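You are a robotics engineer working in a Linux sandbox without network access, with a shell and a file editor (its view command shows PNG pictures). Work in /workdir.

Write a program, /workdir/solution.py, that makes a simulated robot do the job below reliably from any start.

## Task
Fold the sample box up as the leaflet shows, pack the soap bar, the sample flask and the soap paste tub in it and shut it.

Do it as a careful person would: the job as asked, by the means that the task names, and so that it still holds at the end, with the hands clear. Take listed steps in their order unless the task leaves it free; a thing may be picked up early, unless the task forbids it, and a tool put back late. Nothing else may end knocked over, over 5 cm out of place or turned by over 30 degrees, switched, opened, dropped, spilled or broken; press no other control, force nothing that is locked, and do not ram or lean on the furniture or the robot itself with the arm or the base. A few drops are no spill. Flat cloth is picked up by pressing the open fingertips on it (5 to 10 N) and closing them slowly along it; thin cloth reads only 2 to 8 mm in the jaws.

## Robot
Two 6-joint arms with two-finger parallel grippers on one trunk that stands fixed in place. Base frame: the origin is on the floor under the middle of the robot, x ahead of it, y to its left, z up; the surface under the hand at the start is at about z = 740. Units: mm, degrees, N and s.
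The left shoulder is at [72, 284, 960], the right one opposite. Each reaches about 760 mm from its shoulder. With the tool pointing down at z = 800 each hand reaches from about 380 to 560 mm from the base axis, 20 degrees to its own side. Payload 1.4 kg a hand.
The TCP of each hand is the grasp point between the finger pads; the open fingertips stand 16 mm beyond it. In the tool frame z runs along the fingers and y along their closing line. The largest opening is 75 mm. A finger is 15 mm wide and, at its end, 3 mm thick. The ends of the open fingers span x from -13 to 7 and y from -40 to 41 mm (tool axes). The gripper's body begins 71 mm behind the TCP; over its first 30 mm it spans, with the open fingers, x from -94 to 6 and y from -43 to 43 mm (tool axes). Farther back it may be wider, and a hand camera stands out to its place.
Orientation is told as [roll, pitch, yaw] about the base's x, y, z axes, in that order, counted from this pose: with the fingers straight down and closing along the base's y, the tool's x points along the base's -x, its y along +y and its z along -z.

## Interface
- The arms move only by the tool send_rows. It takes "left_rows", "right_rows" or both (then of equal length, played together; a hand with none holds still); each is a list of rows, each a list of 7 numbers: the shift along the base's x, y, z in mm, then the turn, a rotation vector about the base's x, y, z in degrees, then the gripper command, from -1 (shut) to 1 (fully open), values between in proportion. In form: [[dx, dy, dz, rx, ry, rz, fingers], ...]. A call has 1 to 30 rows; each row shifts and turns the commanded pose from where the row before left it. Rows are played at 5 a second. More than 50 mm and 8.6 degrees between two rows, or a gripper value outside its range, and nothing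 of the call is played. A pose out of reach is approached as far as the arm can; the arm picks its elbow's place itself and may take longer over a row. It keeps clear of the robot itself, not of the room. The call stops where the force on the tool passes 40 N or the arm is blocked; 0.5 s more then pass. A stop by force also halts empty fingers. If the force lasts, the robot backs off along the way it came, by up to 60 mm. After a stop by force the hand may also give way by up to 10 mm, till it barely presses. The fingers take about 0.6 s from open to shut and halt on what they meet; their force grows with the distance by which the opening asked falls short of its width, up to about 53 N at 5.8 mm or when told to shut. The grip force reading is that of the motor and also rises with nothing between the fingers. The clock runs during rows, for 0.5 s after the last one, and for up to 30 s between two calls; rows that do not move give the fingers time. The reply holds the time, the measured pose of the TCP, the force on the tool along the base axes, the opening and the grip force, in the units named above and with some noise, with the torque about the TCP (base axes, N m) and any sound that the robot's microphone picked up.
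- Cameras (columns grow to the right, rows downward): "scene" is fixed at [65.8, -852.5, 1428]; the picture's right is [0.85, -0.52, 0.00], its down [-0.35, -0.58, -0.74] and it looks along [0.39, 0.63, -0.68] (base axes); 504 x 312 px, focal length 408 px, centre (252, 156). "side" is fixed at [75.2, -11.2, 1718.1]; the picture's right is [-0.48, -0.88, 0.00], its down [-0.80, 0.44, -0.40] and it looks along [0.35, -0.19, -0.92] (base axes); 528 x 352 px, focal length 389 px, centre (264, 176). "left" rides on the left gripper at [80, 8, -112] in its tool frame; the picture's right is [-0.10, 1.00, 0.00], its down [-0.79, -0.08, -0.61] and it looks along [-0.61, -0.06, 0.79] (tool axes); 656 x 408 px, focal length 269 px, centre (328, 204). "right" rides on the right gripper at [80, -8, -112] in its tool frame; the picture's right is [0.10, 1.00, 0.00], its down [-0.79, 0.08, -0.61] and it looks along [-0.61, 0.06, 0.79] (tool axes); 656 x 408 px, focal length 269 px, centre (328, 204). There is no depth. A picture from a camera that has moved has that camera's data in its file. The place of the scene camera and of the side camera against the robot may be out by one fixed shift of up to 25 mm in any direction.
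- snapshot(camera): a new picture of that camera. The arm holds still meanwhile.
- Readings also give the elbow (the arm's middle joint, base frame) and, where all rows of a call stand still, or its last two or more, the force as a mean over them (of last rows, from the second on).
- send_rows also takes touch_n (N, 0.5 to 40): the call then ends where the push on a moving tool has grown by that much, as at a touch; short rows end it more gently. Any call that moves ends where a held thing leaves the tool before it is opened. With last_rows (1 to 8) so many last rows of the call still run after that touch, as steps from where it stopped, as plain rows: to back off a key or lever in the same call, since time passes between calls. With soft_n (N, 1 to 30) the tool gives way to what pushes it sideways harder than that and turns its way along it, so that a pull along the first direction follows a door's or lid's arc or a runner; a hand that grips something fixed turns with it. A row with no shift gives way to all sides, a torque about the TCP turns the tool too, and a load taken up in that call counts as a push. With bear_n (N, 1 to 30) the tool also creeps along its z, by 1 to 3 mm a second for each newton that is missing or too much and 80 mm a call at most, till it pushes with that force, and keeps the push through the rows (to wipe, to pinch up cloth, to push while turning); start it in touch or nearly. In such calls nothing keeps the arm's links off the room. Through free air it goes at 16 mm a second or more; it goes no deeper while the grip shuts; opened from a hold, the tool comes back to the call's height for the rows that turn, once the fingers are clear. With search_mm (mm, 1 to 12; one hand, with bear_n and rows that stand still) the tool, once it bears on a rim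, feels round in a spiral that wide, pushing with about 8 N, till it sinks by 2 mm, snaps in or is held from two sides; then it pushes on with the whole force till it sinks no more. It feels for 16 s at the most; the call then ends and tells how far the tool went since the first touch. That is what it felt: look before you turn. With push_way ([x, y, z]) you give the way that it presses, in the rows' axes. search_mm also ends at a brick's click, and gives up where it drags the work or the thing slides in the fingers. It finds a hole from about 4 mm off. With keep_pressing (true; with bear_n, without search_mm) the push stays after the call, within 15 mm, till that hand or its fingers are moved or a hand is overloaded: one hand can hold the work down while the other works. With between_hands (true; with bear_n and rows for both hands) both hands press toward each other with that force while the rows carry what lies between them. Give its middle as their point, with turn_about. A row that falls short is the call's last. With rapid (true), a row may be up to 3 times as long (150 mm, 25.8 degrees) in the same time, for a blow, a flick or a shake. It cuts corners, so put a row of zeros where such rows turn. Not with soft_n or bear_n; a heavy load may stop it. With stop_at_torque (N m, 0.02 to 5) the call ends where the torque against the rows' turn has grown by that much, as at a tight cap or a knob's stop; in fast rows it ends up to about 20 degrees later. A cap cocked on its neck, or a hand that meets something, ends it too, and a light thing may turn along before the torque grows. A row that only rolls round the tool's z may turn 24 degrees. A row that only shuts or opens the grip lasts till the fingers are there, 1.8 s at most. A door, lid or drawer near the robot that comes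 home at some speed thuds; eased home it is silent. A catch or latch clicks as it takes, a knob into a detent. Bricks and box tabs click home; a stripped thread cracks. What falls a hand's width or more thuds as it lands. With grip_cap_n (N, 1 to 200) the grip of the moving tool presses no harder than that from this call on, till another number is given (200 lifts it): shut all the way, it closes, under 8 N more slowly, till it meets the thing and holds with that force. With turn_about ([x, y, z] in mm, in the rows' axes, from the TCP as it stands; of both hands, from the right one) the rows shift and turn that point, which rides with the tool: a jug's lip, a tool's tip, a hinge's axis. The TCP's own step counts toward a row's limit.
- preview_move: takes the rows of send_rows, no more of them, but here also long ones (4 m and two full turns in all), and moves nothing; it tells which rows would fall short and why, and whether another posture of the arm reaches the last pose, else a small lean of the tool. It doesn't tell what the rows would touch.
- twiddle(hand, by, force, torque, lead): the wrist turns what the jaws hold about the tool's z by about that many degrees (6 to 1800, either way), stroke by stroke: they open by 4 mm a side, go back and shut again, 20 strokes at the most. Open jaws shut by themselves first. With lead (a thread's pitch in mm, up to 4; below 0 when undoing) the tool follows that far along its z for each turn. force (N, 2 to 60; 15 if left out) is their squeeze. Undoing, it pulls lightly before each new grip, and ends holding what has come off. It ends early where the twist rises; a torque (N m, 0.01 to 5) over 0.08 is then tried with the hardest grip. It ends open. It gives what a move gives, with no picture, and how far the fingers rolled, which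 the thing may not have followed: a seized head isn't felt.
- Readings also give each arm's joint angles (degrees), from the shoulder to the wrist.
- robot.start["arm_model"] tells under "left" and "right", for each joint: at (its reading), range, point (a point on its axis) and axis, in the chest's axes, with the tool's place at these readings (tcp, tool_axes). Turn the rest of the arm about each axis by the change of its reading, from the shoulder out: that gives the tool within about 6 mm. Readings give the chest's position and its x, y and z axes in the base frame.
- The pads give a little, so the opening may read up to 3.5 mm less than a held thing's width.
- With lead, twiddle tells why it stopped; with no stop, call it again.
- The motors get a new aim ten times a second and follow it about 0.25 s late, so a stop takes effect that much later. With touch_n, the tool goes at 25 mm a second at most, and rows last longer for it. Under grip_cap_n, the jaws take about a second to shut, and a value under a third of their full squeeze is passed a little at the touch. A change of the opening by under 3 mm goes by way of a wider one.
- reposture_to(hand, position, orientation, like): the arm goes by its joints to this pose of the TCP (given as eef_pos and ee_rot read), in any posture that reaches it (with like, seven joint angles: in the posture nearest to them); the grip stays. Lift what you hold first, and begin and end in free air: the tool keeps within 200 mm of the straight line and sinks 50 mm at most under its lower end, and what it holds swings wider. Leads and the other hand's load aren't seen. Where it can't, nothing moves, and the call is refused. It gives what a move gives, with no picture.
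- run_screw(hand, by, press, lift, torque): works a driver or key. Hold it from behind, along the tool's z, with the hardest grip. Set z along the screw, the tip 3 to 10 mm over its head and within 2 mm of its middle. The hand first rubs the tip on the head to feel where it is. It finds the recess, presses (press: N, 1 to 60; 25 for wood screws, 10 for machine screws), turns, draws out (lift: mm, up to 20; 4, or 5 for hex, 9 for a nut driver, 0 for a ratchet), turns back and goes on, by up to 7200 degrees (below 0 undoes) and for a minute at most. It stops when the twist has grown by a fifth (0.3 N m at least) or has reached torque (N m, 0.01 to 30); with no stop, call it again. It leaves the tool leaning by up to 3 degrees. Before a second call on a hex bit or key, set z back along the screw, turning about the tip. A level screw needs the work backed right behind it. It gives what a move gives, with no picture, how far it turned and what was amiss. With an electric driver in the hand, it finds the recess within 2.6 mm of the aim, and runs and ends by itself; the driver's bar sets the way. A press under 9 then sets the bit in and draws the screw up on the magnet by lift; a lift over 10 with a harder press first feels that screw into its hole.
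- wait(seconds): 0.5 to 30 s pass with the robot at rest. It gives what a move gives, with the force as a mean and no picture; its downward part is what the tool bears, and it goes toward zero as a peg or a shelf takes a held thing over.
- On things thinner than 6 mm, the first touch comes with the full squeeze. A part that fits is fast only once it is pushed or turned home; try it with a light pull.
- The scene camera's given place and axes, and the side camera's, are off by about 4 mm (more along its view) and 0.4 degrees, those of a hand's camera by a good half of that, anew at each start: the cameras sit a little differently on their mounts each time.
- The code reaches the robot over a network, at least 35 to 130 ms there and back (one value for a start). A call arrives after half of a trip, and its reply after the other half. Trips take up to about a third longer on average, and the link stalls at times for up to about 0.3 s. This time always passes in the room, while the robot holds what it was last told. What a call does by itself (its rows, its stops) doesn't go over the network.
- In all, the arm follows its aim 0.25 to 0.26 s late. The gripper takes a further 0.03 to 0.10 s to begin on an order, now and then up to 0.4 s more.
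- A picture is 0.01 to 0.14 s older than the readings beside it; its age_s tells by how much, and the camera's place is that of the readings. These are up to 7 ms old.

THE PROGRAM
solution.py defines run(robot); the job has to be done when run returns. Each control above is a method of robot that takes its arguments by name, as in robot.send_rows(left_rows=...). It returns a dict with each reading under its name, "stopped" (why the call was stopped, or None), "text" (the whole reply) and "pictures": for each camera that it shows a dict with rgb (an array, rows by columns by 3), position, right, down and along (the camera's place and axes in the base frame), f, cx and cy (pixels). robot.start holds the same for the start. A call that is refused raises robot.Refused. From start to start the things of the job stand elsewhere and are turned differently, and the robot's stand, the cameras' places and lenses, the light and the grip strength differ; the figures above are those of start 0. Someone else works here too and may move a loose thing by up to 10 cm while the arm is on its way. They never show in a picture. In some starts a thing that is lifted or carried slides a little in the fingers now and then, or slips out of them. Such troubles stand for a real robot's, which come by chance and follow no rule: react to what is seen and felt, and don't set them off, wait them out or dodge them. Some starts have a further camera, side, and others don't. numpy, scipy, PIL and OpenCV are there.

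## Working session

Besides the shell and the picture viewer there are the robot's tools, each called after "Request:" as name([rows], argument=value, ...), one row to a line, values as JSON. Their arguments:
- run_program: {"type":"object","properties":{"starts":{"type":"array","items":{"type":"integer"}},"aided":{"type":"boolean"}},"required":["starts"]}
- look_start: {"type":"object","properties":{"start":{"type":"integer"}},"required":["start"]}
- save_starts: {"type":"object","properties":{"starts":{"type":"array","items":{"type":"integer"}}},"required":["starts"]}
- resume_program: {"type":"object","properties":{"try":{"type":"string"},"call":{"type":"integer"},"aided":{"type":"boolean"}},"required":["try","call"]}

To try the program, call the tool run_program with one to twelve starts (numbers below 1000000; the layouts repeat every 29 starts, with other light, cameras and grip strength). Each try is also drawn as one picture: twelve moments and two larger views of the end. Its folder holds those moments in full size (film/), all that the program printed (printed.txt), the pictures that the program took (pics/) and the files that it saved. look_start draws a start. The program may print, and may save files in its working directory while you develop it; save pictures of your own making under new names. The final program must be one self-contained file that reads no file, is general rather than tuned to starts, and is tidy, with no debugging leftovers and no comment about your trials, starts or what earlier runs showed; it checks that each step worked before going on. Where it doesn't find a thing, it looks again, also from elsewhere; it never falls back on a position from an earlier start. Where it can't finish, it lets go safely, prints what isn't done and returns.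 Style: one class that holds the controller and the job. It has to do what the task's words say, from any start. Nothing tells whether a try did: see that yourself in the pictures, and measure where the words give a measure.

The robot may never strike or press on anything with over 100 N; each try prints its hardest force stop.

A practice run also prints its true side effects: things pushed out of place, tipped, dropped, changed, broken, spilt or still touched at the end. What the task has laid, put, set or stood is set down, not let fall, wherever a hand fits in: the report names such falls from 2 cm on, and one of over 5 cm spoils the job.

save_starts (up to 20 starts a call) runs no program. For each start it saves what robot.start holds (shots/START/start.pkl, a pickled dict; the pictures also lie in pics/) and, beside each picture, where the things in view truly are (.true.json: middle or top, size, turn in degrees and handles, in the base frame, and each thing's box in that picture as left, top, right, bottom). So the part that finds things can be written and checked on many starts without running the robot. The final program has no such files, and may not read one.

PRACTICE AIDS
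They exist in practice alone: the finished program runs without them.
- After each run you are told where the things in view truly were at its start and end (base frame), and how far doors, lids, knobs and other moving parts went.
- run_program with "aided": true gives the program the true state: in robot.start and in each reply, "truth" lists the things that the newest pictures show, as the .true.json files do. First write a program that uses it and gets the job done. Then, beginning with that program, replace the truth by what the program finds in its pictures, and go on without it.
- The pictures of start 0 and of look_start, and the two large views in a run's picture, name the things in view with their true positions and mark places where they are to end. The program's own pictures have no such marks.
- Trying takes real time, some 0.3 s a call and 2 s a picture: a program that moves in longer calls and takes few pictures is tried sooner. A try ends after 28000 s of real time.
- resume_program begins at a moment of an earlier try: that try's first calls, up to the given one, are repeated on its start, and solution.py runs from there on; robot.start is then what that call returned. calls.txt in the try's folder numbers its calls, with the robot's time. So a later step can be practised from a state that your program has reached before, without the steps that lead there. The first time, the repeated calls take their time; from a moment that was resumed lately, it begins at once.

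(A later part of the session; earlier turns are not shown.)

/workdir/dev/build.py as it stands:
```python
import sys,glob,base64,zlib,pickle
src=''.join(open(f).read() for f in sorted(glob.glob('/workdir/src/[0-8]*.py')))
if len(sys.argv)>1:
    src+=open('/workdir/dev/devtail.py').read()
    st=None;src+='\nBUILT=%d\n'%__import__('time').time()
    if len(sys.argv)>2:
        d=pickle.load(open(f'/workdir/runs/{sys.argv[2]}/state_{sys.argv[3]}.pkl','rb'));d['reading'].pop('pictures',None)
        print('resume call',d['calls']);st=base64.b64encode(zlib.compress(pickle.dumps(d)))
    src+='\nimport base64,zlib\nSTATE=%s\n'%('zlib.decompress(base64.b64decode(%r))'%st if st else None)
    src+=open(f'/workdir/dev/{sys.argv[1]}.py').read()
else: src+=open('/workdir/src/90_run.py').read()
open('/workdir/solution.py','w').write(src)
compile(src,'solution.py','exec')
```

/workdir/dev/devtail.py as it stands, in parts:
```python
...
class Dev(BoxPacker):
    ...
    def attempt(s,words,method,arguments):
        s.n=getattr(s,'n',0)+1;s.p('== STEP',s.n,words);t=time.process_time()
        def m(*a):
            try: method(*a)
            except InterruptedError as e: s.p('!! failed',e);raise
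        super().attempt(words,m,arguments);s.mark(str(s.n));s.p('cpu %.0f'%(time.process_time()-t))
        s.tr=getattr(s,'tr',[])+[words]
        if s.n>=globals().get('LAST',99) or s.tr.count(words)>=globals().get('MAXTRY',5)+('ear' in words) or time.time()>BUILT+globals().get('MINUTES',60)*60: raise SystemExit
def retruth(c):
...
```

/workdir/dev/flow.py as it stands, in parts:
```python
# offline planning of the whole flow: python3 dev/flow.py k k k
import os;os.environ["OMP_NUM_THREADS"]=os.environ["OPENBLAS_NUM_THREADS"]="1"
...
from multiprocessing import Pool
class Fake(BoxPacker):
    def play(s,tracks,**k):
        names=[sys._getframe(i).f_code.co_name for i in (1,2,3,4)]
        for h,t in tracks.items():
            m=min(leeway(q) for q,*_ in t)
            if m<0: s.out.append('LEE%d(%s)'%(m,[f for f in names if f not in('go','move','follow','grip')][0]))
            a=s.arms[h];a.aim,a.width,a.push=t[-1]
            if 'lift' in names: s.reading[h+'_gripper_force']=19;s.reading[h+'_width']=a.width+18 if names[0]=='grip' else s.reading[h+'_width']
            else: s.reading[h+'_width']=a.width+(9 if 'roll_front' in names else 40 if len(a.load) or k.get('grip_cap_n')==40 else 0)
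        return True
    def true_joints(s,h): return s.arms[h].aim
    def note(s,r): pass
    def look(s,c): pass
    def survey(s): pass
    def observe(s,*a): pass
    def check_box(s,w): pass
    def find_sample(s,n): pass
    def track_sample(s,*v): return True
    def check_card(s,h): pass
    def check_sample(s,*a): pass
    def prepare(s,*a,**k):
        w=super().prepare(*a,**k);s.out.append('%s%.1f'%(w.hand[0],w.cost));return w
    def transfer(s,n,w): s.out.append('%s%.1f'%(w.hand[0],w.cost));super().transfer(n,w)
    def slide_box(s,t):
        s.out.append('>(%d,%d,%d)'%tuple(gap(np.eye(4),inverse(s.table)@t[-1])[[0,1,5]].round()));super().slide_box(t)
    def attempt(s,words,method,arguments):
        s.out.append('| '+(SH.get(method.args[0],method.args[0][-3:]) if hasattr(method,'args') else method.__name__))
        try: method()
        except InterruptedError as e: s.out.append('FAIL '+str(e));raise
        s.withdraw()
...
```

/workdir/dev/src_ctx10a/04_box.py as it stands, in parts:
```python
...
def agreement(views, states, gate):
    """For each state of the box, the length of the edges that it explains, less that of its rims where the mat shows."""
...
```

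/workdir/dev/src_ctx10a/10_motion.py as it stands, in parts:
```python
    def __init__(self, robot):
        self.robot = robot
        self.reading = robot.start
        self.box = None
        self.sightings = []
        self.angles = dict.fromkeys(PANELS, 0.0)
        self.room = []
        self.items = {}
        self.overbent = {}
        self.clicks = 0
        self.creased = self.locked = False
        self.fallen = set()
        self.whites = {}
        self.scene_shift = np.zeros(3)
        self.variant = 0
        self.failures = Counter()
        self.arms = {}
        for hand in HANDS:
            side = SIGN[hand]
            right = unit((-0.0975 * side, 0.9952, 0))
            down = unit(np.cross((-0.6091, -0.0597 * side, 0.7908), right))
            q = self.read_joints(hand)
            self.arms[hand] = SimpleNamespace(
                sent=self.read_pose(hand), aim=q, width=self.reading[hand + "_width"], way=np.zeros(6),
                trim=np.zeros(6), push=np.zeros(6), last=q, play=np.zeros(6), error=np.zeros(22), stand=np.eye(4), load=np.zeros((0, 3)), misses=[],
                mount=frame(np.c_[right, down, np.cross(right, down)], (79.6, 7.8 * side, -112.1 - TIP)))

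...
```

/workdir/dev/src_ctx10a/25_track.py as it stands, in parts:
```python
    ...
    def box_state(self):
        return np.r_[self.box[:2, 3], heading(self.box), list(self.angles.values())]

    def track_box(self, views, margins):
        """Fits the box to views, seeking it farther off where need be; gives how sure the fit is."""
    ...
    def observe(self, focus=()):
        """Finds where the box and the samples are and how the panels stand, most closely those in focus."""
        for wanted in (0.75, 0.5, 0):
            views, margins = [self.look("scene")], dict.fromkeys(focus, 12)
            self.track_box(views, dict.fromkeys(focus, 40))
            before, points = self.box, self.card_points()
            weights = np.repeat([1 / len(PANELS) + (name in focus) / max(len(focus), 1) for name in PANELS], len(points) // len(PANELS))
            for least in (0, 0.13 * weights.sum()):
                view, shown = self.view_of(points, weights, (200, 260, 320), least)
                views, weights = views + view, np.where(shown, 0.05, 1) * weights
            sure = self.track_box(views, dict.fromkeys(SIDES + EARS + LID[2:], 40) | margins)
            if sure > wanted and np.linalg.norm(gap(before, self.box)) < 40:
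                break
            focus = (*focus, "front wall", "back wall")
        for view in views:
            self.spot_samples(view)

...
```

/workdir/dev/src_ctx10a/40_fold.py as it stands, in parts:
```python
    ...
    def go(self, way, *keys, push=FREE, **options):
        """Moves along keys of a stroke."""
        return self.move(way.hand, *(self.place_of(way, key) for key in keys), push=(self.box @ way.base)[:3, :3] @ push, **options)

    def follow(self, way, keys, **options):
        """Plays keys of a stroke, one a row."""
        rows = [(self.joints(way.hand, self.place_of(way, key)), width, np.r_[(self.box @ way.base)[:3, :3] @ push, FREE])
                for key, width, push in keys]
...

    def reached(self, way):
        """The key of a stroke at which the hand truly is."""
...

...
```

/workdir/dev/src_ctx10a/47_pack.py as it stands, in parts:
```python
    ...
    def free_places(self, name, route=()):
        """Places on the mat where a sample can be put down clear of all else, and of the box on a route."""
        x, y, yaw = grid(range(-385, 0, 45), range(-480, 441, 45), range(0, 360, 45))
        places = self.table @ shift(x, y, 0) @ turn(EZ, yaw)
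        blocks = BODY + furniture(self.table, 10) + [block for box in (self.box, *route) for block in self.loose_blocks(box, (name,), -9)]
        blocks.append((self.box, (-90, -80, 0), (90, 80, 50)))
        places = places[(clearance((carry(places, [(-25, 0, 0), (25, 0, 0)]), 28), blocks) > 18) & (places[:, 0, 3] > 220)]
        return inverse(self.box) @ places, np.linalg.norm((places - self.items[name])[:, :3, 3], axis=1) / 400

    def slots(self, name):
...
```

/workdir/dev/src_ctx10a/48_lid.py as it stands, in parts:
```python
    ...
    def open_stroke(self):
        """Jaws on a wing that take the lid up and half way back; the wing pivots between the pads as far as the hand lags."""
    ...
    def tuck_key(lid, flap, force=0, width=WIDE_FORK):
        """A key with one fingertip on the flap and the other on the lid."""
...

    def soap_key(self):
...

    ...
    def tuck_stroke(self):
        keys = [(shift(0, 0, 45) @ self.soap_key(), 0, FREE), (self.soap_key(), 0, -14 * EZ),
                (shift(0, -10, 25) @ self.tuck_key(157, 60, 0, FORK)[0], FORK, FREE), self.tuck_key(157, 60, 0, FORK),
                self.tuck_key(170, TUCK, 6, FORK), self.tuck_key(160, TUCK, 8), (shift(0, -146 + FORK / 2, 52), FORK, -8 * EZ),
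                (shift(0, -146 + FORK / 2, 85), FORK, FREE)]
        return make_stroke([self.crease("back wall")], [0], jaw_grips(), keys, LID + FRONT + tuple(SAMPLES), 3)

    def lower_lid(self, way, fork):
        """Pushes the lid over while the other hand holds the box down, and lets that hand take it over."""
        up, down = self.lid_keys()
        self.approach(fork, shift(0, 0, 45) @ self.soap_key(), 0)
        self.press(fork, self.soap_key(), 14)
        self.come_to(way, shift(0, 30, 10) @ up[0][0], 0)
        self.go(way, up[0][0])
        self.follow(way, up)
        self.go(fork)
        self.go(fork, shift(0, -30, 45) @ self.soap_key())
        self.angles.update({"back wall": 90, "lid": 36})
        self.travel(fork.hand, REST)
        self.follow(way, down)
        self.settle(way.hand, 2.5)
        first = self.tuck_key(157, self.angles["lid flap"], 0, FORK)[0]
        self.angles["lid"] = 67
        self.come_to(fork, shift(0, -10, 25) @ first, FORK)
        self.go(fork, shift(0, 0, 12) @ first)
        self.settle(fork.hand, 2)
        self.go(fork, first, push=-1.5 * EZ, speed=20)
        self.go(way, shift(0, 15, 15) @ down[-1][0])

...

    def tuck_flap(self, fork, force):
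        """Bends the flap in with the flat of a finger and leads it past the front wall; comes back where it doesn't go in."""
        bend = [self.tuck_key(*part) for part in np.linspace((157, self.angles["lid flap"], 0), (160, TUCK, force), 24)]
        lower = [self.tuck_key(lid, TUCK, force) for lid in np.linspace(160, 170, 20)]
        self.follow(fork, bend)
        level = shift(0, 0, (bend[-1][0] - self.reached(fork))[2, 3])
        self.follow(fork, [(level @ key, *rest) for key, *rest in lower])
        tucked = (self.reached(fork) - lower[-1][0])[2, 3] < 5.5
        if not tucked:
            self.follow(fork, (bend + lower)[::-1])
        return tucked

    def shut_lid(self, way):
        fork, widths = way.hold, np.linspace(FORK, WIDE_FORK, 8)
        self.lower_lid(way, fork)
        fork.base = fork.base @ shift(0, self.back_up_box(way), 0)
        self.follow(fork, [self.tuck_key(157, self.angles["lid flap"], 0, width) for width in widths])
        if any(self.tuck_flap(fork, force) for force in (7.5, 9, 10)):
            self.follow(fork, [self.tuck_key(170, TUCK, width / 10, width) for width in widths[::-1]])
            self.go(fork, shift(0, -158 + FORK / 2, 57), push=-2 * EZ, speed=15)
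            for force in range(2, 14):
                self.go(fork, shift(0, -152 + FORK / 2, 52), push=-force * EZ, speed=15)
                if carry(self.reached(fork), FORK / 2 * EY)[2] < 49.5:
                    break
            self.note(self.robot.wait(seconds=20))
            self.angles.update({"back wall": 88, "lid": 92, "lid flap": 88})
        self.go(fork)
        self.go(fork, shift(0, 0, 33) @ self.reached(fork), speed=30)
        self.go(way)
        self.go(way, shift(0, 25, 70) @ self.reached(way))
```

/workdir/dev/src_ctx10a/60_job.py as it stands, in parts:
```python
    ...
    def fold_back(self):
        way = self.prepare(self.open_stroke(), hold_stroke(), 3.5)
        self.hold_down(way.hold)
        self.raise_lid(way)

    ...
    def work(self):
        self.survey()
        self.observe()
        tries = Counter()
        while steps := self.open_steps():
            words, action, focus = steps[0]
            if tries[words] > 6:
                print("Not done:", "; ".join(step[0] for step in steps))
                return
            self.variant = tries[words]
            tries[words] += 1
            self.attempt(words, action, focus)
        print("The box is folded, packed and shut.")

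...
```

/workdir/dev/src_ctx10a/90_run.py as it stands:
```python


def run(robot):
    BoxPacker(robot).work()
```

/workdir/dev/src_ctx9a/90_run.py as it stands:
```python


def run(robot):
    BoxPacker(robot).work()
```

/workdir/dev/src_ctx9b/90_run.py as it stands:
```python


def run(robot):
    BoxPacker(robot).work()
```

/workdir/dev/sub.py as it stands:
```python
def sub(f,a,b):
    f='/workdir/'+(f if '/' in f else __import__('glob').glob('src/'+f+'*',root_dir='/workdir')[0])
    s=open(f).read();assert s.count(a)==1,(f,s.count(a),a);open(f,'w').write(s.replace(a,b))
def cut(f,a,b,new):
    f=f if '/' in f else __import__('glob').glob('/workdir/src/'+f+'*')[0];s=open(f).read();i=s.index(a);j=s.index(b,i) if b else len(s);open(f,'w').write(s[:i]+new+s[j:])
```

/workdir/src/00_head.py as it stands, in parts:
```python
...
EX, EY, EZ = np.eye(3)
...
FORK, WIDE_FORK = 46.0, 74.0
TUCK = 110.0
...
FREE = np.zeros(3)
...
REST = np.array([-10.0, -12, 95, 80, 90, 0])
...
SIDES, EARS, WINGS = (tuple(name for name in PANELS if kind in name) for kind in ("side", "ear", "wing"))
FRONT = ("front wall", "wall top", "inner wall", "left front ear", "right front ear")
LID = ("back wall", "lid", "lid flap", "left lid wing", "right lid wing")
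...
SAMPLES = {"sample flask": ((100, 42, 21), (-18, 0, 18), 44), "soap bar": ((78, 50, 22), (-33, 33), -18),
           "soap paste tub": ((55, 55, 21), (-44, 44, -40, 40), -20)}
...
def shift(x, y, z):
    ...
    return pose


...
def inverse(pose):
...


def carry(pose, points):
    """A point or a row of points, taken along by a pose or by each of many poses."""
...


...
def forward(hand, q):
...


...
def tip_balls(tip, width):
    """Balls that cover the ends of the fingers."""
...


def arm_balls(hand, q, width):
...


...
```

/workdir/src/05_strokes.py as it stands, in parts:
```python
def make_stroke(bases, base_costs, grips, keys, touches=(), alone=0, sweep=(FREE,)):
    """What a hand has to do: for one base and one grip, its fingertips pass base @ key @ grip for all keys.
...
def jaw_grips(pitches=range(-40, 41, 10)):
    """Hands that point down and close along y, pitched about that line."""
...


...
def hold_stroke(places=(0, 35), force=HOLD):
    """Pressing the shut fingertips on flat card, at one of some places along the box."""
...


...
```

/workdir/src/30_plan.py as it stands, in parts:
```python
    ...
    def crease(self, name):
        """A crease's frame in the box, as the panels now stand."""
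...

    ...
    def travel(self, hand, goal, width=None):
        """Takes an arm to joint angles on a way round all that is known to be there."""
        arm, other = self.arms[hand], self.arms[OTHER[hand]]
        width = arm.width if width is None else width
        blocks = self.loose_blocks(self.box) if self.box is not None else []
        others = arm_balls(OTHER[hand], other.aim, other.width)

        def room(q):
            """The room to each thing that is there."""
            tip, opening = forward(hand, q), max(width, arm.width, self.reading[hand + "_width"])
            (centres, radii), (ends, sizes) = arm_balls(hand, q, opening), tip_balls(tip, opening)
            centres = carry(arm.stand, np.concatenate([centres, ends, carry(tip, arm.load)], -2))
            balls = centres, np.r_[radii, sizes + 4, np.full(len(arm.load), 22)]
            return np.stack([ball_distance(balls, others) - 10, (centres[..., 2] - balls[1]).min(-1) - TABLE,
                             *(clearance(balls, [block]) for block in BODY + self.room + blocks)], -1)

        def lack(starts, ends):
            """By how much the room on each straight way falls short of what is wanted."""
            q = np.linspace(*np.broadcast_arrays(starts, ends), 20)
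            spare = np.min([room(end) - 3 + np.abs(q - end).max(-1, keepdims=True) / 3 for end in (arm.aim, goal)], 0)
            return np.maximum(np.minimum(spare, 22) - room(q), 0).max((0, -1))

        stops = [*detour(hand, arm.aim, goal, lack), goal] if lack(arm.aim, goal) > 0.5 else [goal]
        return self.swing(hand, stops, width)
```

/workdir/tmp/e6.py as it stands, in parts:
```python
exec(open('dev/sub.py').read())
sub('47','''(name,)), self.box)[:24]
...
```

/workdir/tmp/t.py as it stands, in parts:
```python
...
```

```bash
cd /workdir && sed -n '95,180p' src/04_box.py
```

```text
def agreement(views, states, gate):
    """For each state of the box, the length of the edges that it explains, less that of its rims where the mat shows."""
    scores, rims = np.zeros(len(states)), RIMS[::int(gate / 2)]
    for first in range(0, len(states), 40):
        for view in views:
            model = expected_edges(view, view["pose"], states[first:first + 40], rims)
            scores[first:first + 40] -= model.against
            for i, (lines, shown) in enumerate(zip(model.lines, model.shown), first):
                distances = cKDTree(lines[shown]).query(view["edges"][::2], distance_upper_bound=gate)[0]
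                scores[i] += 2 * np.maximum(1 - (distances / gate) ** 2, 0).sum()
    return scores


def refine_box(views, start, spread):
    """The state near a start that fits the views best, each camera being a little off; with the pixels for it and against it."""
    prior = np.r_[start, np.zeros(6 * len(views))]
    weights = 1 / np.r_[spread, np.tile((1.5, 1.5, 2.5, 0.6, 0.6, 0.4), len(views))] ** 2
    x = prior.copy()
    for gate in (12, 12, 9, 7, 5, 4, 4):
        trials = x + 0.01 * np.eye(len(x) + 1, len(x), -1)
        poses, misses, found, against = panel_poses(trials[:, :len(start)]), [], 0, 0
        for view, errors in zip(views, np.split(trials[:, len(start):].T, len(views))):
            pivot = shift(*carry(view["pose"], 150 * EZ))
            cameras = (pivot @ shift(*errors[:3]) @ turn(EX, errors[3]) @ turn(EY, errors[4]) @ turn(EZ, errors[5])
                       @ inverse(pivot) @ view["pose"])
            model = expected_edges(view, cameras[0], x[:len(start)], RIMS)
            shown = np.nonzero(model.shown)[0]
            distances, nearest = cKDTree(model.lines[shown]).query(view["edges"], distance_upper_bound=gate)
            edges, nearest = view["edges"][distances < gate], shown[nearest[distances < gate]]
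            points = carry_each((inverse(cameras)[:, None] @ poses)[:, RIMS.panel[nearest % len(RIMS)]], model.flat[nearest])
            alike = (edges[:, 2:4] * model.lines[nearest, 2:4]).sum(1) > 54
            misses.append(((project(view, np.eye(4), points) - edges[:, :2]) * model.lines[nearest, 2:4] / 8).sum(-1)[:, alike])
            found, against = found + alike.sum(), against + model.against
        misses = np.concatenate(misses, 1)
        slopes, step = (misses[1:] - misses[0]) / 0.01, np.zeros(len(x))
        for _ in range(4):
            trust = slopes / 6 / (1 + (3.5 * (misses[0] + step @ slopes) / gate) ** 2)
            step = np.linalg.solve(trust @ slopes.T + np.diag(weights), weights * (prior - x) - trust @ misses[0])
        x = x + step
    return x[:len(start)], found, against


def best_of(views, state, changes, gate, margin):
    """The state, or else that change of it which the views bear out clearly better."""
    states = state + np.r_[[0 * state], changes]
    lowest = np.min([carry(poses @ flat, width * EY)[:, 2] for poses, (flat, _, (_, width, _)) in zip(panel_poses(states).swapaxes(0, 1), FACES)], 0)
    states = states[lowest > min(lowest[0], TABLE) - 3]
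    return states[np.argmax(agreement(views, states, gate) + margin * (np.arange(len(states)) == 0))]


def seek_angles(views, state, margins):
    """Tries the creases at all their angles, one by one, and in pairs where one carries the other."""
    axes = dict(zip(PANELS, np.eye(len(state))[3:]))
    for name, margin in margins.items():
        if name == "front wall":
            wall, hook = grid((0, *range(27, 91, 9)), range(0, 181, 12))
            angles = {name: wall, "wall top": hook ** 2 / 360, "inner wall": hook - hook ** 2 / 360}
        elif name == "back wall":
            wall, slope = grid(range(0, 91, 11), range(0, 181, 4))
            keep = np.abs(slope - wall - 40) < 55
            angles = {name: wall[keep], "lid": (slope - wall)[keep]}
        elif name in ("wall top", "inner wall", "lid"):
            continue
        else:
            angles = {name: np.arange(0, 126, 5)}
        state = best_of(views, state, sum(np.outer(values - state @ axes[key], axes[key]) for key, values in angles.items()), 6, margin)
    return state


def fit_box(views, state, margins, reach):
    """The state of the box, sought within a reach (mm) of its last place and at all angles of some creases; and how sure it is."""
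    offsets = np.linspace(-reach, reach, 3 + reach // 9)
    state = best_of(views, state, np.transpose(grid(offsets, offsets, np.linspace(-0.7 * reach, 0.7 * reach, 3 + reach // 5)))
                    @ np.eye(3, len(state)), 8, 12)
    for _ in range(3):
        before, *_ = refine_box(views, state, np.r_[10, 10, 4, np.full(len(PANELS), 0.5)])
        state = seek_angles(views, before, margins)
        steady = np.array_equal(state, before)
        state[3:] *= state[3:] > 4
        state, found, against = refine_box(views, state, np.r_[6, 6, 2, np.where(state[3:], 4, 1)])
        if steady:
            break
    return state, found / (found + 3 * against + 60)
```

```bash
cd /workdir && cat > tmp/e.py <<'EOF'
exec(open('dev/sub.py').read())
sub('30','''            (centres, radii), (ends, sizes) = arm_balls(hand, q, opening), tip_balls(tip, opening)
            centres = carry(arm.stand, np.concatenate([centres, ends, carry(tip, arm.load)], -2))
            balls = centres, np.r_[radii, sizes + 4, np.full(len(arm.load), 22)]
''','''            (centres, radii), (ends, sizes) = arm_balls(hand, q, opening), tip_balls(tip, opening)
            centres = carry(arm.stand, np.concatenate([centres, ends, tip_balls(tip, width)[0], carry(tip, arm.load)], -2))
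            balls = centres, np.r_[radii, sizes + 4, sizes + 4, np.full(len(arm.load), 22)]
''')
EOF
python3 tmp/e.py; python3 tmp/t.py
```

```text
[[-37.7  60.2  59.8  77.3  56.  -48.1]] 0.009191513061523438
[ -0.  281.1  58.8] 7.766907856726121 -4.869417647545349
[[-10.   -8.1  81.9  83.   90.   -0. ]
 [-18.7  55.1  32.   83.   79.9 -14.9]
 [-39.1  66.9  54.9  76.5  56.4 -49.8]] 0.9007477760314941
[-74.2 126.6 354.8] 269.0421064972989 244.73739878496787
[112.8 251.2 187.6] 121.19283739239538 93.6588834147586
[ -0.  293.4  24.5] 7.086335855871667 -3.926847606284636
```

```bash
cd /workdir && cat > tmp/e.py <<'EOF'
exec(open('dev/sub.py').read())
sub('30','''np.concatenate([centres, ends, tip_balls(tip, width)[0], carry(tip, arm.load)], -2))
            balls = centres, np.r_[radii, sizes + 4, sizes + 4, np.full(len(arm.load), 22)]
''','''np.concatenate([centres, ends, carry(tip, arm.load)], -2))
            balls = centres, np.r_[radii, sizes + 4, np.full(len(arm.load), 22)]
''')
sub('30','''        width = arm.width if width is None else width
        blocks = self.loose''','''        width, opening = (arm.width, self.reading[hand + "_width"]) if width is None else (width, width)
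        blocks = self.loose''')
sub('30','''            tip, opening = forward(hand, q), max(width, arm.width, self.reading[hand + "_width"])
''','''            tip = forward(hand, q)
''')
EOF
python3 tmp/e.py; python3 tmp/t.py; grep -n "travel(" src/*
```

```text
[[-18.3  12.1  72.1  83.   79.8 -14.4]
 [-29.4  64.4  32.   83.   78.1 -33.6]
 [-37.7  60.2  59.8  77.3  56.  -48.1]] 0.6823053359985352
[-22.6 177.7 305.1] 210.15081651149208 187.69117962836475
[ 56.3 332.7 111.9] 61.586546538010126 49.04690853669439
[ -0.  281.1  58.8] 27.63228396093229 31.22799664072268
[[-10.   38.9  32.   83.   90.   -0. ]
 [-39.1  75.4  32.   83.   56.4 -49.8]
 [-39.1  66.9  54.9  76.5  56.4 -49.8]] 0.5707783699035645
[122.7 198.7 315.8] 253.49481894883917 227.9623114337335
[ 36.4 335.8  37.7] 39.49812140207444 23.881529942760473
[ -0.  293.4  24.5] 20.525698913922234 30.09421409545321
src/20_calib.py:180:            self.travel(hand, way.q[0])
src/20_calib.py:187:        self.travel(hand, REST)
src/20_calib.py:194:            self.travel(hand, REST, 75)
src/25_track.py:25:        self.travel(way.hand, way.q[0], 75)
src/25_track.py:27:        self.travel(way.hand, REST)
src/30_plan.py:102:    def travel(self, hand, goal, width=None):
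src/40_fold.py:22:        if not self.travel(way.hand, goal, width):
src/47_pack.py:94:            self.travel(hand, self.joints(hand, self.place_of(put, shift(0, 0, 65 if put.base[2, 3] > 1 else 20))))
src/48_lid.py:84:        self.travel(fork.hand, REST)
src/60_job.py:141:            self.travel(hand, REST)
```

```bash
cd /workdir && cat > tmp/e.py <<'EOF'
exec(open('dev/sub.py').read())
cut('48','    def tuck_flap(self','    def shut_lid(','''    def tuck_flap(self, fork):
        """Bends the flap in with the flat of a finger and leads it past the front wall.

        Where the flap lands on the wall, the hand comes back and bends it harder; where the finger slides along it, less hard.
        """
        force = np.clip(0.15 * (TUCK - self.angles["lid flap"]), 3, 7.5)
        for _ in range(4):
            keys = [self.tuck_key(*part) for part in np.linspace((157, self.angles["lid flap"], 0), (160, TUCK, force), 24)]
            self.follow(fork, keys)
            _, give, rise = (self.reached(fork) - keys[-1][0])[:3, 3]
            slid, landed = give > 18, False
            for lids in np.split(np.linspace(160, 170, 21), 3):
                if not slid:
                    keys += (lower := [self.tuck_key(lid, TUCK, force) for lid in lids])
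                    self.follow(fork, [(shift(0, 0, -rise) @ key, width, push - 1.6 * EZ) for key, width, push in lower])
                    _, inward, over = (self.reached(fork) - keys[-1][0])[:3, 3]
                    slid, landed = inward > give + 6, over > 4.5
            if not slid and not landed:
                return True
            self.follow(fork, keys[::-1])
            force += -1.5 if slid else 1.5
        return False

''')
sub('48','if any(self.tuck_flap(fork, force) for force in (7.5, 9, 10)):','if self.tuck_flap(fork):')
sub('48','''                if carry(self.reached(fork), FORK / 2 * EY)[2] < 49.5:
''','''                if not 49.5 < carry(self.reached(fork), FORK / 2 * EY)[2] < 80:
''')
sub('48','''self.tuck_key(157, 60, 0, FORK),
                self.tuck_key(170, TUCK, 6, FORK), self.tuck_key(160, TUCK, 8), (shift(0, -146 + FORK / 2, 52), FORK, -8 * EZ),
                (shift(0, -146 + FORK / 2, 85), FORK, FREE)]
        return make_stroke([self.crease("back wall")], [0], jaw_grips(), keys, LID + FRONT + tuple(SAMPLES), 3)''','''self.tuck_key(157, 60, 0, FORK),
                self.tuck_key(170, TUCK, 6, FORK), self.tuck_key(157, 55), self.tuck_key(160, TUCK, 8),
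                (shift(0, -146 + FORK / 2, 52), FORK, -8 * EZ), (shift(0, -146 + FORK / 2, 85), FORK, FREE)]
        return make_stroke([self.crease("back wall")], [0], jaw_grips(), keys, LID + FRONT + tuple(SAMPLES), 4)''')
sub('48','''        self.follow(way, up)
        self.go(fork)
        self.go(fork, shift(0, -30, 45) @ self.soap_key())
        self.angles.update({"back wall": 90, "lid": 36})
        self.travel(fork.hand, REST)
''','''        self.follow(way, up)
        self.go(fork)
        self.go(fork, shift(0, -30, 45) @ self.soap_key())
        before = self.box_state()
        self.angles.update({"back wall": 90, "lid": 36})
        self.travel(fork.hand, REST)
        if np.diff(agreement([self.look("scene")], np.array([self.box_state(), before]), 8)) > 60:
            raise InterruptedError("the lid did not come up")
''')
sub('47','''        return inverse(self.box) @ places, np.linalg.norm((places - self.items[name])[:, :3, 3], axis=1) / 400
''','''        x, y = places[:, :2, 3].T
        stretch = np.maximum(np.hypot(x - 60, np.abs(y) - 300) - 520, 0)
        return inverse(self.box) @ places, np.linalg.norm((places - self.items[name])[:, :3, 3], axis=1) / 400 + (stretch / 60) ** 2
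''')
sub('47','''clear of all else, and of the box on a route."""''','''clear of all else, and of the box on a route; far ones cost most."""''')
sub('25','''            sure = self.track_box(views, dict.fromkeys(SIDES + EARS + LID[2:], 40) | margins)
''','''            sure = self.track_box(views, {name: 40 for name in SIDES + EARS + LID[2:] if name in self.handled} | margins)
''')
sub('25','''        for wanted in (0.75, 0.5, 0):
''','''        self.handled.update(focus)
        for wanted in (0.75, 0.5, 0):
''')
sub('10','''        self.fallen = set()
''','''        self.handled, self.fallen = set(), set()
''')
sub('60','way = self.prepare(self.open_stroke(), hold_stroke(), 3.5)','way = self.prepare(self.open_stroke(), hold_stroke((-40, 0)), 3.5)')
sub('60','if tries[words] > 6:','if tries[words] > 8:')
sub('dev/flow.py','class Fake(BoxPacker):','agreement=lambda *a:[0,0]\nclass Fake(BoxPacker):')
EOF
python3 tmp/e.py; time dev/fs 2 12 23 26 27 3; cat tmp/flow.txt | sed 's/.*| flap/flap/' | cut -c1-300
```

```text
2 ok(16 99s) 12 ok(13 103s) 23 ok(13 81s) 26 ok(13 90s) 27 ok(10 75s) 3 ok(5 36s) flap l1.6 >(-335,-330,20) l1.1 | fold_back >(-335,-150,70) l4.5 | ask l0.2 | bar l1.9 | tub l0.8 | shut_box r2.6
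flap l1.9 >(-195,-270,50) l1.1 | fold_back >(-335,-120,80) l4.4 | ask l0.2 | bar l0.6 | tub l0.8 | shut_box r2.5
flap >(-195,-270,50) l1.1 | fold_back >(-295,-150,80) l4.8 | ask l0.9 | bar l0.7 | tub l0.9 | shut_box r3.6
flap >(-355,-300,20) l3.2 | fold_back >(-335,-180,80) l4.9 | ask l0.3 | bar l0.6 | tub l1.0 | shut_box r3.8
flap l1.1 | fold_back >(-315,-90,80) l4.6 | ask l1.3 | bar l2.1 | bar l0.4 | tub l2.0 | tub l0.3 | shut_box r3.1
flap l0.5 | fold_back l1.3 | ask l1.3 | bar l0.7 | tub r3.5 | shut_box >(-355,-60,0) l4.2
real	4m15.705s
user	7m42.822s
sys	0m15.636s
```

```bash
cd /workdir && sed -i "s/globals().get('MINUTES',60)/globals().get('MINUTES',76)/" dev/devtail.py && cat >> dev/devtail.py <<'EOF'
_agreement=agreement
def agreement(views,states,gate):
    r=_agreement(views,states,gate)
    if len(states)==2 and gate==8: open('agree.txt','a').write('%s\n'%r)
    return r
EOF
python3 dev/build.py all
```

```text
(no output)
```

Request:
run_program(starts=[31,41,56,32,38,43,54,58,62,42,45,50], aided=true)

```text
start 31: the program ran to its end; ended at 2525 s after 925 calls; force stops 0; side effects: none; picture: runs/095_start31/film.png
truly, at the start (base frame, mm): sample box middle [228.0, 268.0, 741.0], turned 85.0 degrees; soap bar middle [538.0, 206.0, 751.0], turned 174.0 degrees; sample box inside top [227.0, 269.0, 743.0], turned 85.0 degrees; sample flask middle [524.0, 420.0, 750.0], turned 126.0 degrees; soap paste tub middle [660.0, 253.0, 750.0], turned 60.0 degrees; sample box right side middle [239.0, 384.0, 741.0], turned to 0.0 degrees (shut 90.0, open 0.0); sample box front wall middle [334.0, 259.0, 741.0], turned to -0.0 degrees (shut 90.0, open 0.0); sample box right front ear middle [346.0, 374.0, 741.0], turned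 to -0.0 degrees (shut 90.0, open 0.0); sample box wall top middle [362.0, 256.0, 741.0], turned to -0.0 degrees (shut 90.0, open 0.0); sample box back wall middle [122.0, 278.0, 741.0], turned to -0.0 degrees (shut 90.0, open 0.0); sample box right back ear middle [134.0, 394.0, 741.0], turned to 0.0 degrees (shut 90.0, open 0.0); sample box left front ear middle [325.0, 143.0, 741.0], turned to -0.0 degrees (shut 90.0, open 0.0); sample box inner wall middle [389.0, 254.0, 741.0], turned to -0.0 degrees (shut 90.0, open 0.0); sample box left side middle [218.0, 153.0, 741.0], turned to 0.0 degrees (shut 90.0, open 0.0); sample box left back ear middle [112.0, 163.0, 741.0], turned to 0.0 degrees (shut 90.0, open 0.0); box folding leaflet middle [254.0, 585.0, 873.0], turned 0.0 degrees
truly, at the end (base frame, mm): sample box middle [368.0, 230.0, 742.0], turned 150.0 degrees; soap bar middle [541.0, 245.0, 751.0], turned 137.0 degrees; sample box inside top [367.0, 228.0, 743.0], turned 150.0 degrees; sample flask middle [541.0, 468.0, 750.0], turned 90.0 degrees; soap paste tub middle [660.0, 253.0, 750.0], turned 60.0 degrees; sample box right front ear middle [350.0, 332.0, 771.0], turned to 87.7 degrees (shut 90.0, open 0.0); sample box right side middle [285.0, 278.0, 766.0], turned to 79.4 degrees (shut 90.0, open 0.0); sample box inner wall middle [435.0, 344.0, 777.0], turned to 84.7 degrees (shut 90.0, open 0.0); sample box right back ear middle [269.0, 197.0, 771.0], turned to 89.2 degrees (shut 90.0, open 0.0); box folding leaflet middle [254.0, 585.0, 873.0], turned 0.0 degrees; sample box wall top middle [435.0, 345.0, 752.0], turned to 1.4 degrees (shut 90.0, open 0.0); sample box front wall middle [422.0, 321.0, 747.0], turned to 11.9 degrees (shut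 90.0, open 0.0); sample box left front ear middle [465.0, 265.0, 770.0], turned to 88.8 degrees (shut 90.0, open 0.0); sample box left side middle [450.0, 182.0, 766.0], turned to 82.2 degrees (shut 90.0, open 0.0); sample box left back ear middle [384.0, 121.0, 769.0], turned to 74.2 degrees (shut 90.0, open 0.0); sample box back wall middle [315.0, 138.0, 742.0], turned to 0.2 degrees (shut 90.0, open 0.0)
truly, parts that move: sample box right side turns from 90 (shut) to 0 (open) degrees: 0 at the start, 0 to 139.6 on the way, 79.4 at the end; sample box front wall turns from 90 (shut) to 0 (open) degrees: -0 at the start, -0.4 to 33.7 on the way, 11.9 at the end; sample box right front ear turns from 90 (shut) to 0 (open) degrees: -0 at the start, -7.1 to 147.1 on the way, 87.7 at the end; sample box wall top turns from 90 (shut) to 0 (open) degrees: -0 at the start, -1.8 to 10.6 on the way, 1.4 at the end; sample box back wall turns from 90 (shut) to 0 (open) degrees: -0 at the start, -1.3 to 1.7 on the way, 0.2 at the end; sample box right back ear turns from 90 (shut) to 0 (open) degrees: 0 at the start, -7.3 to 151.4 on the way, 89.2 at the end; sample box left front ear turns from 90 (shut) to 0 (open) degrees: -0 at the start, -6.5 to 150.4 on the way, 88.8 at the end; sample box inner wall turns from 90 (shut) to 0 (open) degrees: -0 at the start, -0 to 149.4 on the way, 84.7 at the end
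Could not crease the inner wall: the card slipped out of the fingers
Could not roll the front wall over: the inner wall did not come down
Could not roll the front wall over: the inner wall did not come down
Could not roll the front wall over: the inner wall did not come down
Could not roll the front wall over: the inner wall did not come down
Could not roll the front wall over: the inner wall did not come down

start 41: the program ran to its end; ended at 3131 s after 1363 calls; force stops 0; side effects: none; picture: runs/095_start41/film.png
truly, at the start (base frame, mm): sample box middle [282.0, 277.0, 741.0], turned 76.0 degrees; soap bar middle [559.0, 212.0, 751.0], turned 133.0 degrees; sample box inside top [280.0, 278.0, 743.0], turned 76.0 degrees; sample flask middle [501.0, 527.0, 750.0], turned 113.0 degrees; soap paste tub middle [553.0, 344.0, 750.0], turned -155.0 degrees; sample box right side middle [310.0, 390.0, 741.0], turned to 0.0 degrees (shut 90.0, open 0.0); sample box right back ear middle [208.0, 416.0, 741.0], turned to 0.0 degrees (shut 90.0, open 0.0); sample box back wall middle [179.0, 303.0, 741.0], turned to -0.0 degrees (shut 90.0, open 0.0); sample box left side middle [254.0, 165.0, 741.0], turned to 0.0 degrees (shut 90.0, open 0.0); sample box right front ear middle [414.0, 364.0, 741.0], turned to -0.0 degrees (shut 90.0, open 0.0); sample box left front ear middle [358.0, 139.0, 741.0], turned to -0.0 degrees (shut 90.0, open 0.0); sample box front wall middle [385.0, 252.0, 741.0], turned to -0.0 degrees (shut 90.0, open 0.0); box folding leaflet middle [230.0, 584.0, 873.0], turned 2.0 degrees; sample box wall top middle [412.0, 245.0, 741.0], turned to -0.0 degrees (shut 90.0, open 0.0); sample box right lid wing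 middle [103.0, 431.0, 741.0], turned to 0.0 degrees (shut 90.0, open 0.0); sample box lid middle [81.0, 328.0, 741.0], turned to 0.0 degrees (shut 90.0, open 0.0)
truly, at the end (base frame, mm): sample box middle [361.0, 254.0, 741.0], turned 172.0 degrees; soap bar middle [325.0, 275.0, 754.0], turned 173.0 degrees; sample box inside top [361.0, 252.0, 743.0], turned 172.0 degrees; sample flask middle [349.0, 211.0, 753.0], turned 172.0 degrees; soap paste tub middle [400.0, 270.0, 753.0], turned 49.0 degrees; sample box wall top middle [372.0, 331.0, 791.0], turned to 82.2 degrees (shut 90.0, open 0.0); sample box right front ear middle [310.0, 340.0, 766.0], turned to 89.6 degrees (shut 90.0, open 0.0); sample box lid middle [360.0, 247.0, 787.0], turned to 94.8 degrees (shut 90.0, open 0.0); sample box right lid wing middle [276.0, 260.0, 768.0], turned to 94.2 degrees (shut 90.0, open 0.0); sample box right side middle [270.0, 266.0, 766.0], turned to 89.7 degrees (shut 90.0, open 0.0); sample box inner wall middle [371.0, 328.0, 767.0], turned to 96.8 degrees (shut 90.0, open 0.0); sample box front wall middle [372.0, 335.0, 766.0], turned to 89.5 degrees (shut 90.0, open 0.0); sample box lid flap middle [370.0, 323.0, 764.0], turned to 84.9 degrees (shut 90.0, open 0.0); sample box left front ear middle [433.0, 323.0, 766.0], turned to 89.6 degrees (shut 90.0, open 0.0); sample box right back ear middle [287.0, 184.0, 766.0], turned to 89.4 degrees (shut 90.0, open 0.0); box folding leaflet middle [230.0, 585.0, 873.0], turned 2.0 degrees
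truly, parts that move: sample box right side turns from 90 (shut) to 0 (open) degrees: 0 at the start, 0 to 138.8 on the way, 89.7 at the end; sample box right back ear turns from 90 (shut) to 0 (open) degrees: 0 at the start, -6.3 to 151.2 on the way, 89.4 at the end; sample box back wall turns from 90 (shut) to 0 (open) degrees: -0 at the start, -3.1 to 90.5 on the way, 87.6 at the end; sample box left side turns from 90 (shut) to 0 (open) degrees: 0 at the start, 0 to 138.3 on the way, 89.7 at the end; sample box right front ear turns from 90 (shut) to 0 (open) degrees: -0 at the start, -6.2 to 148.8 on the way, 89.6 at the end; sample box left front ear turns from 90 (shut) to 0 (open) degrees: -0 at the start, -5.4 to 148.4 on the way, 89.6 at the end; sample box front wall turns from 90 (shut) to 0 (open) degrees: -0 at the start, -3.6 to 90.7 on the way, 89.5 at the end; sample box wall top turns from 90 (shut) to 0 (open) degrees: -0 at the start, -5.8 to 84.6 on the way, 82.2 at the end
Could not crease the inner wall: the card slipped out of the fingers
Could not fold the left lid wing up: the card slipped out of the fingers
Could not fold the left lid wing up: the card slipped out of the fingers
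Could not shut the lid: the lid did not come up
The box is folded, packed and shut.

start 56: the program ran to its end; ended at 3509 s after 1249 calls; force stops 1, the hardest at 40 N; side effects: none; picture: runs/095_start56/film.png
truly, at the start (base frame, mm): sample box middle [314.0, 292.0, 741.0], turned 116.0 degrees; soap bar middle [698.0, 214.0, 751.0], turned 144.0 degrees; sample box inside top [313.0, 292.0, 743.0], turned 116.0 degrees; sample flask middle [589.0, 255.0, 750.0], turned 89.0 degrees; soap paste tub middle [679.0, 355.0, 750.0], turned 86.0 degrees; sample box left back ear middle [270.0, 142.0, 741.0], turned to 0.0 degrees (shut 90.0, open 0.0); sample box left lid wing middle [171.0, 105.0, 741.0], turned to 0.0 degrees (shut 90.0, open 0.0); sample box back wall middle [219.0, 246.0, 741.0], turned to -0.0 degrees (shut 90.0, open 0.0); sample box right side middle [264.0, 397.0, 741.0], turned to 0.0 degrees (shut 90.0, open 0.0); sample box front wall middle [410.0, 339.0, 741.0], turned to -0.0 degrees (shut 90.0, open 0.0); sample box left side middle [365.0, 188.0, 741.0], turned to 0.0 degrees (shut 90.0, open 0.0); sample box right back ear middle [169.0, 351.0, 741.0], turned to 0.0 degrees (shut 90.0, open 0.0); sample box wall top middle [435.0, 351.0, 741.0], turned to -0.0 degrees (shut 90.0, open 0.0); sample box right front ear middle [360.0, 444.0, 741.0], turned to -0.0 degrees (shut 90.0, open 0.0); sample box inner wall middle [460.0, 363.0, 741.0], turned to -0.0 degrees (shut 90.0, open 0.0); sample box lid middle [128.0, 202.0, 741.0], turned to -0.0 degrees (shut 90.0, open 0.0)
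truly, at the end (base frame, mm): sample box middle [389.0, 324.0, 741.0], turned 180.0 degrees; soap bar middle [354.0, 338.0, 754.0], turned 177.0 degrees; sample box inside top [389.0, 322.0, 743.0], turned 180.0 degrees; sample flask middle [380.0, 290.0, 753.0], turned -3.0 degrees; soap paste tub middle [425.0, 339.0, 753.0], turned 145.0 degrees; sample box lid flap middle [388.0, 123.0, 891.0], turned to 66.7 degrees (shut 90.0, open 0.0); sample box right lid wing middle [304.0, 167.0, 823.0], turned to 97.4 degrees (shut 90.0, open 0.0); sample box wall top middle [389.0, 402.0, 791.0], turned to 82.4 degrees (shut 90.0, open 0.0); sample box right side middle [298.0, 324.0, 766.0], turned to 91.5 degrees (shut 90.0, open 0.0); sample box right front ear middle [327.0, 402.0, 765.0], turned to 89.6 degrees (shut 90.0, open 0.0); sample box right back ear middle [325.0, 245.0, 765.0], turned to 88.9 degrees (shut 90.0, open 0.0); sample box inner wall middle [389.0, 398.0, 767.0], turned to 96.7 degrees (shut 90.0, open 0.0); sample box front wall middle [389.0, 406.0, 766.0], turned to 89.5 degrees (shut 90.0, open 0.0); sample box lid middle [388.0, 152.0, 810.0], turned to 53.3 degrees (shut 90.0, open 0.0); box folding leaflet middle [285.0, 592.0, 873.0], turned 0.0 degrees; sample box left front ear middle [452.0, 402.0, 767.0], turned to 89.6 degrees (shut 90.0, open 0.0)
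truly, parts that move: sample box left back ear turns from 90 (shut) to 0 (open) degrees: 0 at the start, -5.8 to 170.4 on the way, 102.2 at the end; sample box left lid wing turns from 90 (shut) to 0 (open) degrees: 0 at the start, 0 to 157.5 on the way, 93.8 at the end; sample box back wall turns from 90 (shut) to 0 (open) degrees: -0 at the start, -1.2 to 49.5 on the way, 4.4 at the end; sample box right side turns from 90 (shut) to 0 (open) degrees: 0 at the start, 0 to 138.8 on the way, 91.5 at the end; sample box front wall turns from 90 (shut) to 0 (open) degrees: -0 at the start, -0.5 to 90.7 on the way, 89.5 at the end; sample box left side turns from 90 (shut) to 0 (open) degrees: 0 at the start, 0 to 138.4 on the way, 88.8 at the end; sample box right back ear turns from 90 (shut) to 0 (open) degrees: 0 at the start, -6.4 to 149.5 on the way, 88.9 at the end; sample box wall top turns from 90 (shut) to 0 (open) degrees: -0 at the start, -1.3 to 84.8 on the way, 82.4 at the end
Could not fold the right front ear in: the arm was stopped on its way
Could not crease the inner wall: the card slipped out of the fingers
Could not crease the inner wall: the card slipped out of the fingers
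Could not fold the left lid wing up: the card slipped out of the fingers
Could not fold the right lid wing up: the card slipped out of the fingers
Could not pack the soap bar: it is not where it was
Could not fold the right back ear in: the box is not where it was
Could not pack the soap bar: no arm can get at it
The box is folded, packed and shut.

start 32: the program ran to its end; ended at 2484 s after 1030 calls; force stops 1, the hardest at 40 N; side effects: none; picture: runs/095_start32/film.png
truly, at the start (base frame, mm): sample box middle [432.0, 201.0, 741.0], turned 22.0 degrees; soap bar middle [463.0, -67.0, 751.0], turned 164.0 degrees; sample box inside top [432.0, 202.0, 743.0], turned 22.0 degrees; sample flask middle [383.0, -171.0, 750.0], turned -1.0 degrees; soap paste tub middle [563.0, -175.0, 750.0], turned -31.0 degrees; sample box left side middle [324.0, 158.0, 741.0], turned to 0.0 degrees (shut 90.0, open 0.0); sample box left back ear middle [285.0, 257.0, 741.0], turned to 0.0 degrees (shut 90.0, open 0.0); sample box left front ear middle [364.0, 58.0, 741.0], turned to -0.0 degrees (shut 90.0, open 0.0); sample box back wall middle [393.0, 300.0, 741.0], turned to -0.0 degrees (shut 90.0, open 0.0); sample box front wall middle [471.0, 102.0, 741.0], turned to -0.0 degrees (shut 90.0, open 0.0); sample box wall top middle [481.0, 76.0, 741.0], turned to -0.0 degrees (shut 90.0, open 0.0); sample box left lid wing middle [256.0, 358.0, 741.0], turned to 0.0 degrees (shut 90.0, open 0.0); sample box inner wall middle [491.0, 50.0, 741.0], turned to -0.0 degrees (shut 90.0, open 0.0); sample box lid middle [356.0, 394.0, 741.0], turned to -0.0 degrees (shut 90.0, open 0.0); sample box right side middle [540.0, 243.0, 741.0],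 turned to 0.0 degrees (shut 90.0, open 0.0); sample box right back ear middle [501.0, 342.0, 741.0], turned to 0.0 degrees (shut 90.0, open 0.0)
truly, at the end (base frame, mm): sample box middle [405.0, 167.0, 741.0], turned 174.0 degrees; soap bar middle [365.0, 186.0, 754.0], turned 173.0 degrees; sample box inside top [405.0, 165.0, 743.0], turned 174.0 degrees; sample flask middle [395.0, 122.0, 753.0], turned -3.0 degrees; soap paste tub middle [449.0, 182.0, 753.0], turned -10.0 degrees; sample box right front ear middle [352.0, 251.0, 766.0], turned to 89.6 degrees (shut 90.0, open 0.0); sample box wall top middle [414.0, 245.0, 791.0], turned to 82.9 degrees (shut 90.0, open 0.0); sample box right side middle [314.0, 177.0, 766.0], turned to 89.7 degrees (shut 90.0, open 0.0); sample box front wall middle [414.0, 248.0, 766.0], turned to 89.5 degrees (shut 90.0, open 0.0); sample box right lid wing middle [320.0, 171.0, 768.0], turned to 94.4 degrees (shut 90.0, open 0.0); sample box inner wall middle [413.0, 241.0, 767.0], turned to 96.2 degrees (shut 90.0, open 0.0); sample box lid flap middle [413.0, 236.0, 764.0], turned to 84.9 degrees (shut 90.0, open 0.0); sample box lid middle [404.0, 160.0, 787.0], turned to 94.9 degrees (shut 90.0, open 0.0); refill can middle [530.0, -485.0, 823.0], turned -90.0 degrees; sample box left front ear middle [476.0, 238.0, 766.0], turned to 89.6 degrees (shut 90.0, open 0.0); sample box right back ear middle [333.0, 96.0, 766.0], turned to 89.4 degrees (shut 90.0, open 0.0)
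truly, parts that move: sample box left side turns from 90 (shut) to 0 (open) degrees: 0 at the start, 0 to 138.5 on the way, 89.7 at the end; sample box left back ear turns from 90 (shut) to 0 (open) degrees: 0 at the start, -6 to 150.5 on the way, 89.4 at the end; sample box left front ear turns from 90 (shut) to 0 (open) degrees: -0 at the start, -5.8 to 150.1 on the way, 89.6 at the end; sample box back wall turns from 90 (shut) to 0 (open) degrees: -0 at the start, -2.8 to 90.5 on the way, 87.6 at the end; sample box front wall turns from 90 (shut) to 0 (open) degrees: -0 at the start, -0.3 to 90.6 on the way, 89.5 at the end; sample box wall top turns from 90 (shut) to 0 (open) degrees: -0 at the start, -0.8 to 85 on the way, 82.9 at the end; sample box left lid wing turns from 90 (shut) to 0 (open) degrees: 0 at the start, 0 to 161.9 on the way, 94.6 at the end; sample box inner wall turns from 90 (shut) to 0 (open) degrees: -0 at the start, -0 to 125.2 on the way, 96.2 at the end
Could not fold the left side up: the card slipped out of the fingers
Could not crease the inner wall: the card slipped out of the fingers
The box is folded, packed and shut.

start 38: the program ran to its end; ended at 2475 s after 960 calls; force stops 0; side effects: none; picture: runs/095_start38/film.png
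truly, at the start (base frame, mm): sample box middle [380.0, 97.0, 741.0], turned 25.0 degrees; soap bar middle [559.0, -159.0, 751.0], turned -24.0 degrees; sample box inside top [380.0, 98.0, 743.0], turned 25.0 degrees; sample flask middle [644.0, 64.0, 750.0], turned 64.0 degrees; soap paste tub middle [722.0, -128.0, 750.0], turned 40.0 degrees; sample box back wall middle [335.0, 193.0, 741.0], turned to -0.0 degrees (shut 90.0, open 0.0); sample box left front ear middle [321.0, -50.0, 741.0], turned to -0.0 degrees (shut 90.0, open 0.0); sample box lid middle [293.0, 284.0, 741.0], turned to 0.0 degrees (shut 90.0, open 0.0); sample box right back ear middle [441.0, 241.0, 741.0], turned to 0.0 degrees (shut 90.0, open 0.0); sample box left back ear middle [231.0, 143.0, 741.0], turned to 0.0 degrees (shut 90.0, open 0.0); sample box right lid wing middle [387.0, 332.0, 741.0], turned to 0.0 degrees (shut 90.0, open 0.0); sample box right side middle [486.0, 146.0, 741.0], turned to 0.0 degrees (shut 90.0, open 0.0); sample box left lid wing middle [195.0, 242.0, 741.0], turned to 0.0 degrees (shut 90.0, open 0.0); sample box left side middle [275.0, 47.0, 741.0], turned to 0.0 degrees (shut 90.0, open 0.0); sample box inner wall middle [449.0, -50.0, 741.0], turned to 0.0 degrees (shut 90.0, open 0.0); sample box wall top middle [437.0, -25.0, 741.0], turned to -0.0 degrees (shut 90.0, open 0.0)
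truly, at the end (base frame, mm): sample box middle [357.0, 135.0, 741.0], turned -164.0 degrees; soap bar middle [316.0, 144.0, 754.0], turned 17.0 degrees; sample box inside top [357.0, 134.0, 743.0], turned -164.0 degrees; sample flask middle [364.0, 92.0, 753.0], turned 17.0 degrees; soap paste tub middle [391.0, 164.0, 753.0], turned 81.0 degrees; sample box wall top middle [335.0, 211.0, 791.0], turned to 87.0 degrees (shut 90.0, open 0.0); sample box front wall middle [334.0, 214.0, 766.0], turned to 89.4 degrees (shut 90.0, open 0.0); sample box inner wall middle [336.0, 207.0, 767.0], turned to 92.2 degrees (shut 90.0, open 0.0); sample box lid flap middle [337.0, 203.0, 768.0], turned to 86.5 degrees (shut 90.0, open 0.0); sample box right front ear middle [275.0, 194.0, 766.0], turned to 89.6 degrees (shut 90.0, open 0.0); sample box left front ear middle [395.0, 228.0, 766.0], turned to 89.6 degrees (shut 90.0, open 0.0); box folding leaflet middle [533.0, 376.0, 873.0], turned -45.0 degrees; sample box lid middle [359.0, 129.0, 789.0], turned to 93.2 degrees (shut 90.0, open 0.0); sample box right lid wing middle [275.0, 108.0, 771.0], turned to 92.1 degrees (shut 90.0, open 0.0); sample box right side middle [268.0, 110.0, 766.0], turned to 89.4 degrees (shut 90.0, open 0.0); sample box left lid wing middle [439.0, 154.0, 771.0], turned to 98.0 degrees (shut 90.0, open 0.0)
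truly, parts that move: sample box back wall turns from 90 (shut) to 0 (open) degrees: -0 at the start, -1 to 90.5 on the way, 87.5 at the end; sample box left front ear turns from 90 (shut) to 0 (open) degrees: -0 at the start, -6.6 to 150.8 on the way, 89.6 at the end; sample box lid turns from 90 (shut) to 0 (open) degrees: 0 at the start, -4.1 to 93.3 on the way, 93.2 at the end; sample box right back ear turns from 90 (shut) to 0 (open) degrees: 0 at the start, -7.8 to 149.8 on the way, 89.4 at the end; sample box left back ear turns from 90 (shut) to 0 (open) degrees: 0 at the start, -6.7 to 149.7 on the way, 89.4 at the end; sample box right lid wing turns from 90 (shut) to 0 (open) degrees: 0 at the start, 0 to 156.9 on the way, 92.1 at the end; sample box right side turns from 90 (shut) to 0 (open) degrees: 0 at the start, 0 to 139.8 on the way, 89.4 at the end; sample box left lid wing turns from 90 (shut) to 0 (open) degrees: 0 at the start, 0 to 166.8 on the way, 98 at the end
Could not crease the inner wall: it is not where it was
The box is folded, packed and shut.

start 43: the program ran to its end; ended at 2418 s after 965 calls; force stops 0; side effects: none; picture: runs/095_start43/film.png
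truly, at the start (base frame, mm): sample box middle [397.0, 96.0, 741.0], turned 54.0 degrees; soap bar middle [620.0, -12.0, 751.0], turned 51.0 degrees; sample box inside top [395.0, 97.0, 743.0], turned 54.0 degrees; sample flask middle [715.0, 77.0, 750.0], turned -21.0 degrees; soap paste tub middle [570.0, -130.0, 750.0], turned 12.0 degrees; sample box back wall middle [311.0, 159.0, 741.0], turned to -0.0 degrees (shut 90.0, open 0.0); sample box right back ear middle [381.0, 252.0, 741.0], turned to 0.0 degrees (shut 90.0, open 0.0); sample box lid middle [230.0, 219.0, 741.0], turned to 0.0 degrees (shut 90.0, open 0.0); sample box right lid wing middle [290.0, 306.0, 741.0], turned to 0.0 degrees (shut 90.0, open 0.0); sample box right side middle [466.0, 190.0, 741.0], turned to 0.0 degrees (shut 90.0, open 0.0); sample box left front ear middle [414.0, -61.0, 741.0], turned to -0.0 degrees (shut 90.0, open 0.0); sample box left side middle [328.0, 3.0, 741.0], turned to 0.0 degrees (shut 90.0, open 0.0); sample box left back ear middle [243.0, 66.0, 741.0], turned to 0.0 degrees (shut 90.0, open 0.0); sample box left lid wing middle [165.0, 136.0, 741.0], turned to 0.0 degrees (shut 90.0, open 0.0); box folding leaflet middle [555.0, 352.0, 873.0], turned -45.0 degrees; sample box lid flap middle [152.0, 276.0, 741.0], turned to 0.0 degrees (shut 90.0, open 0.0)
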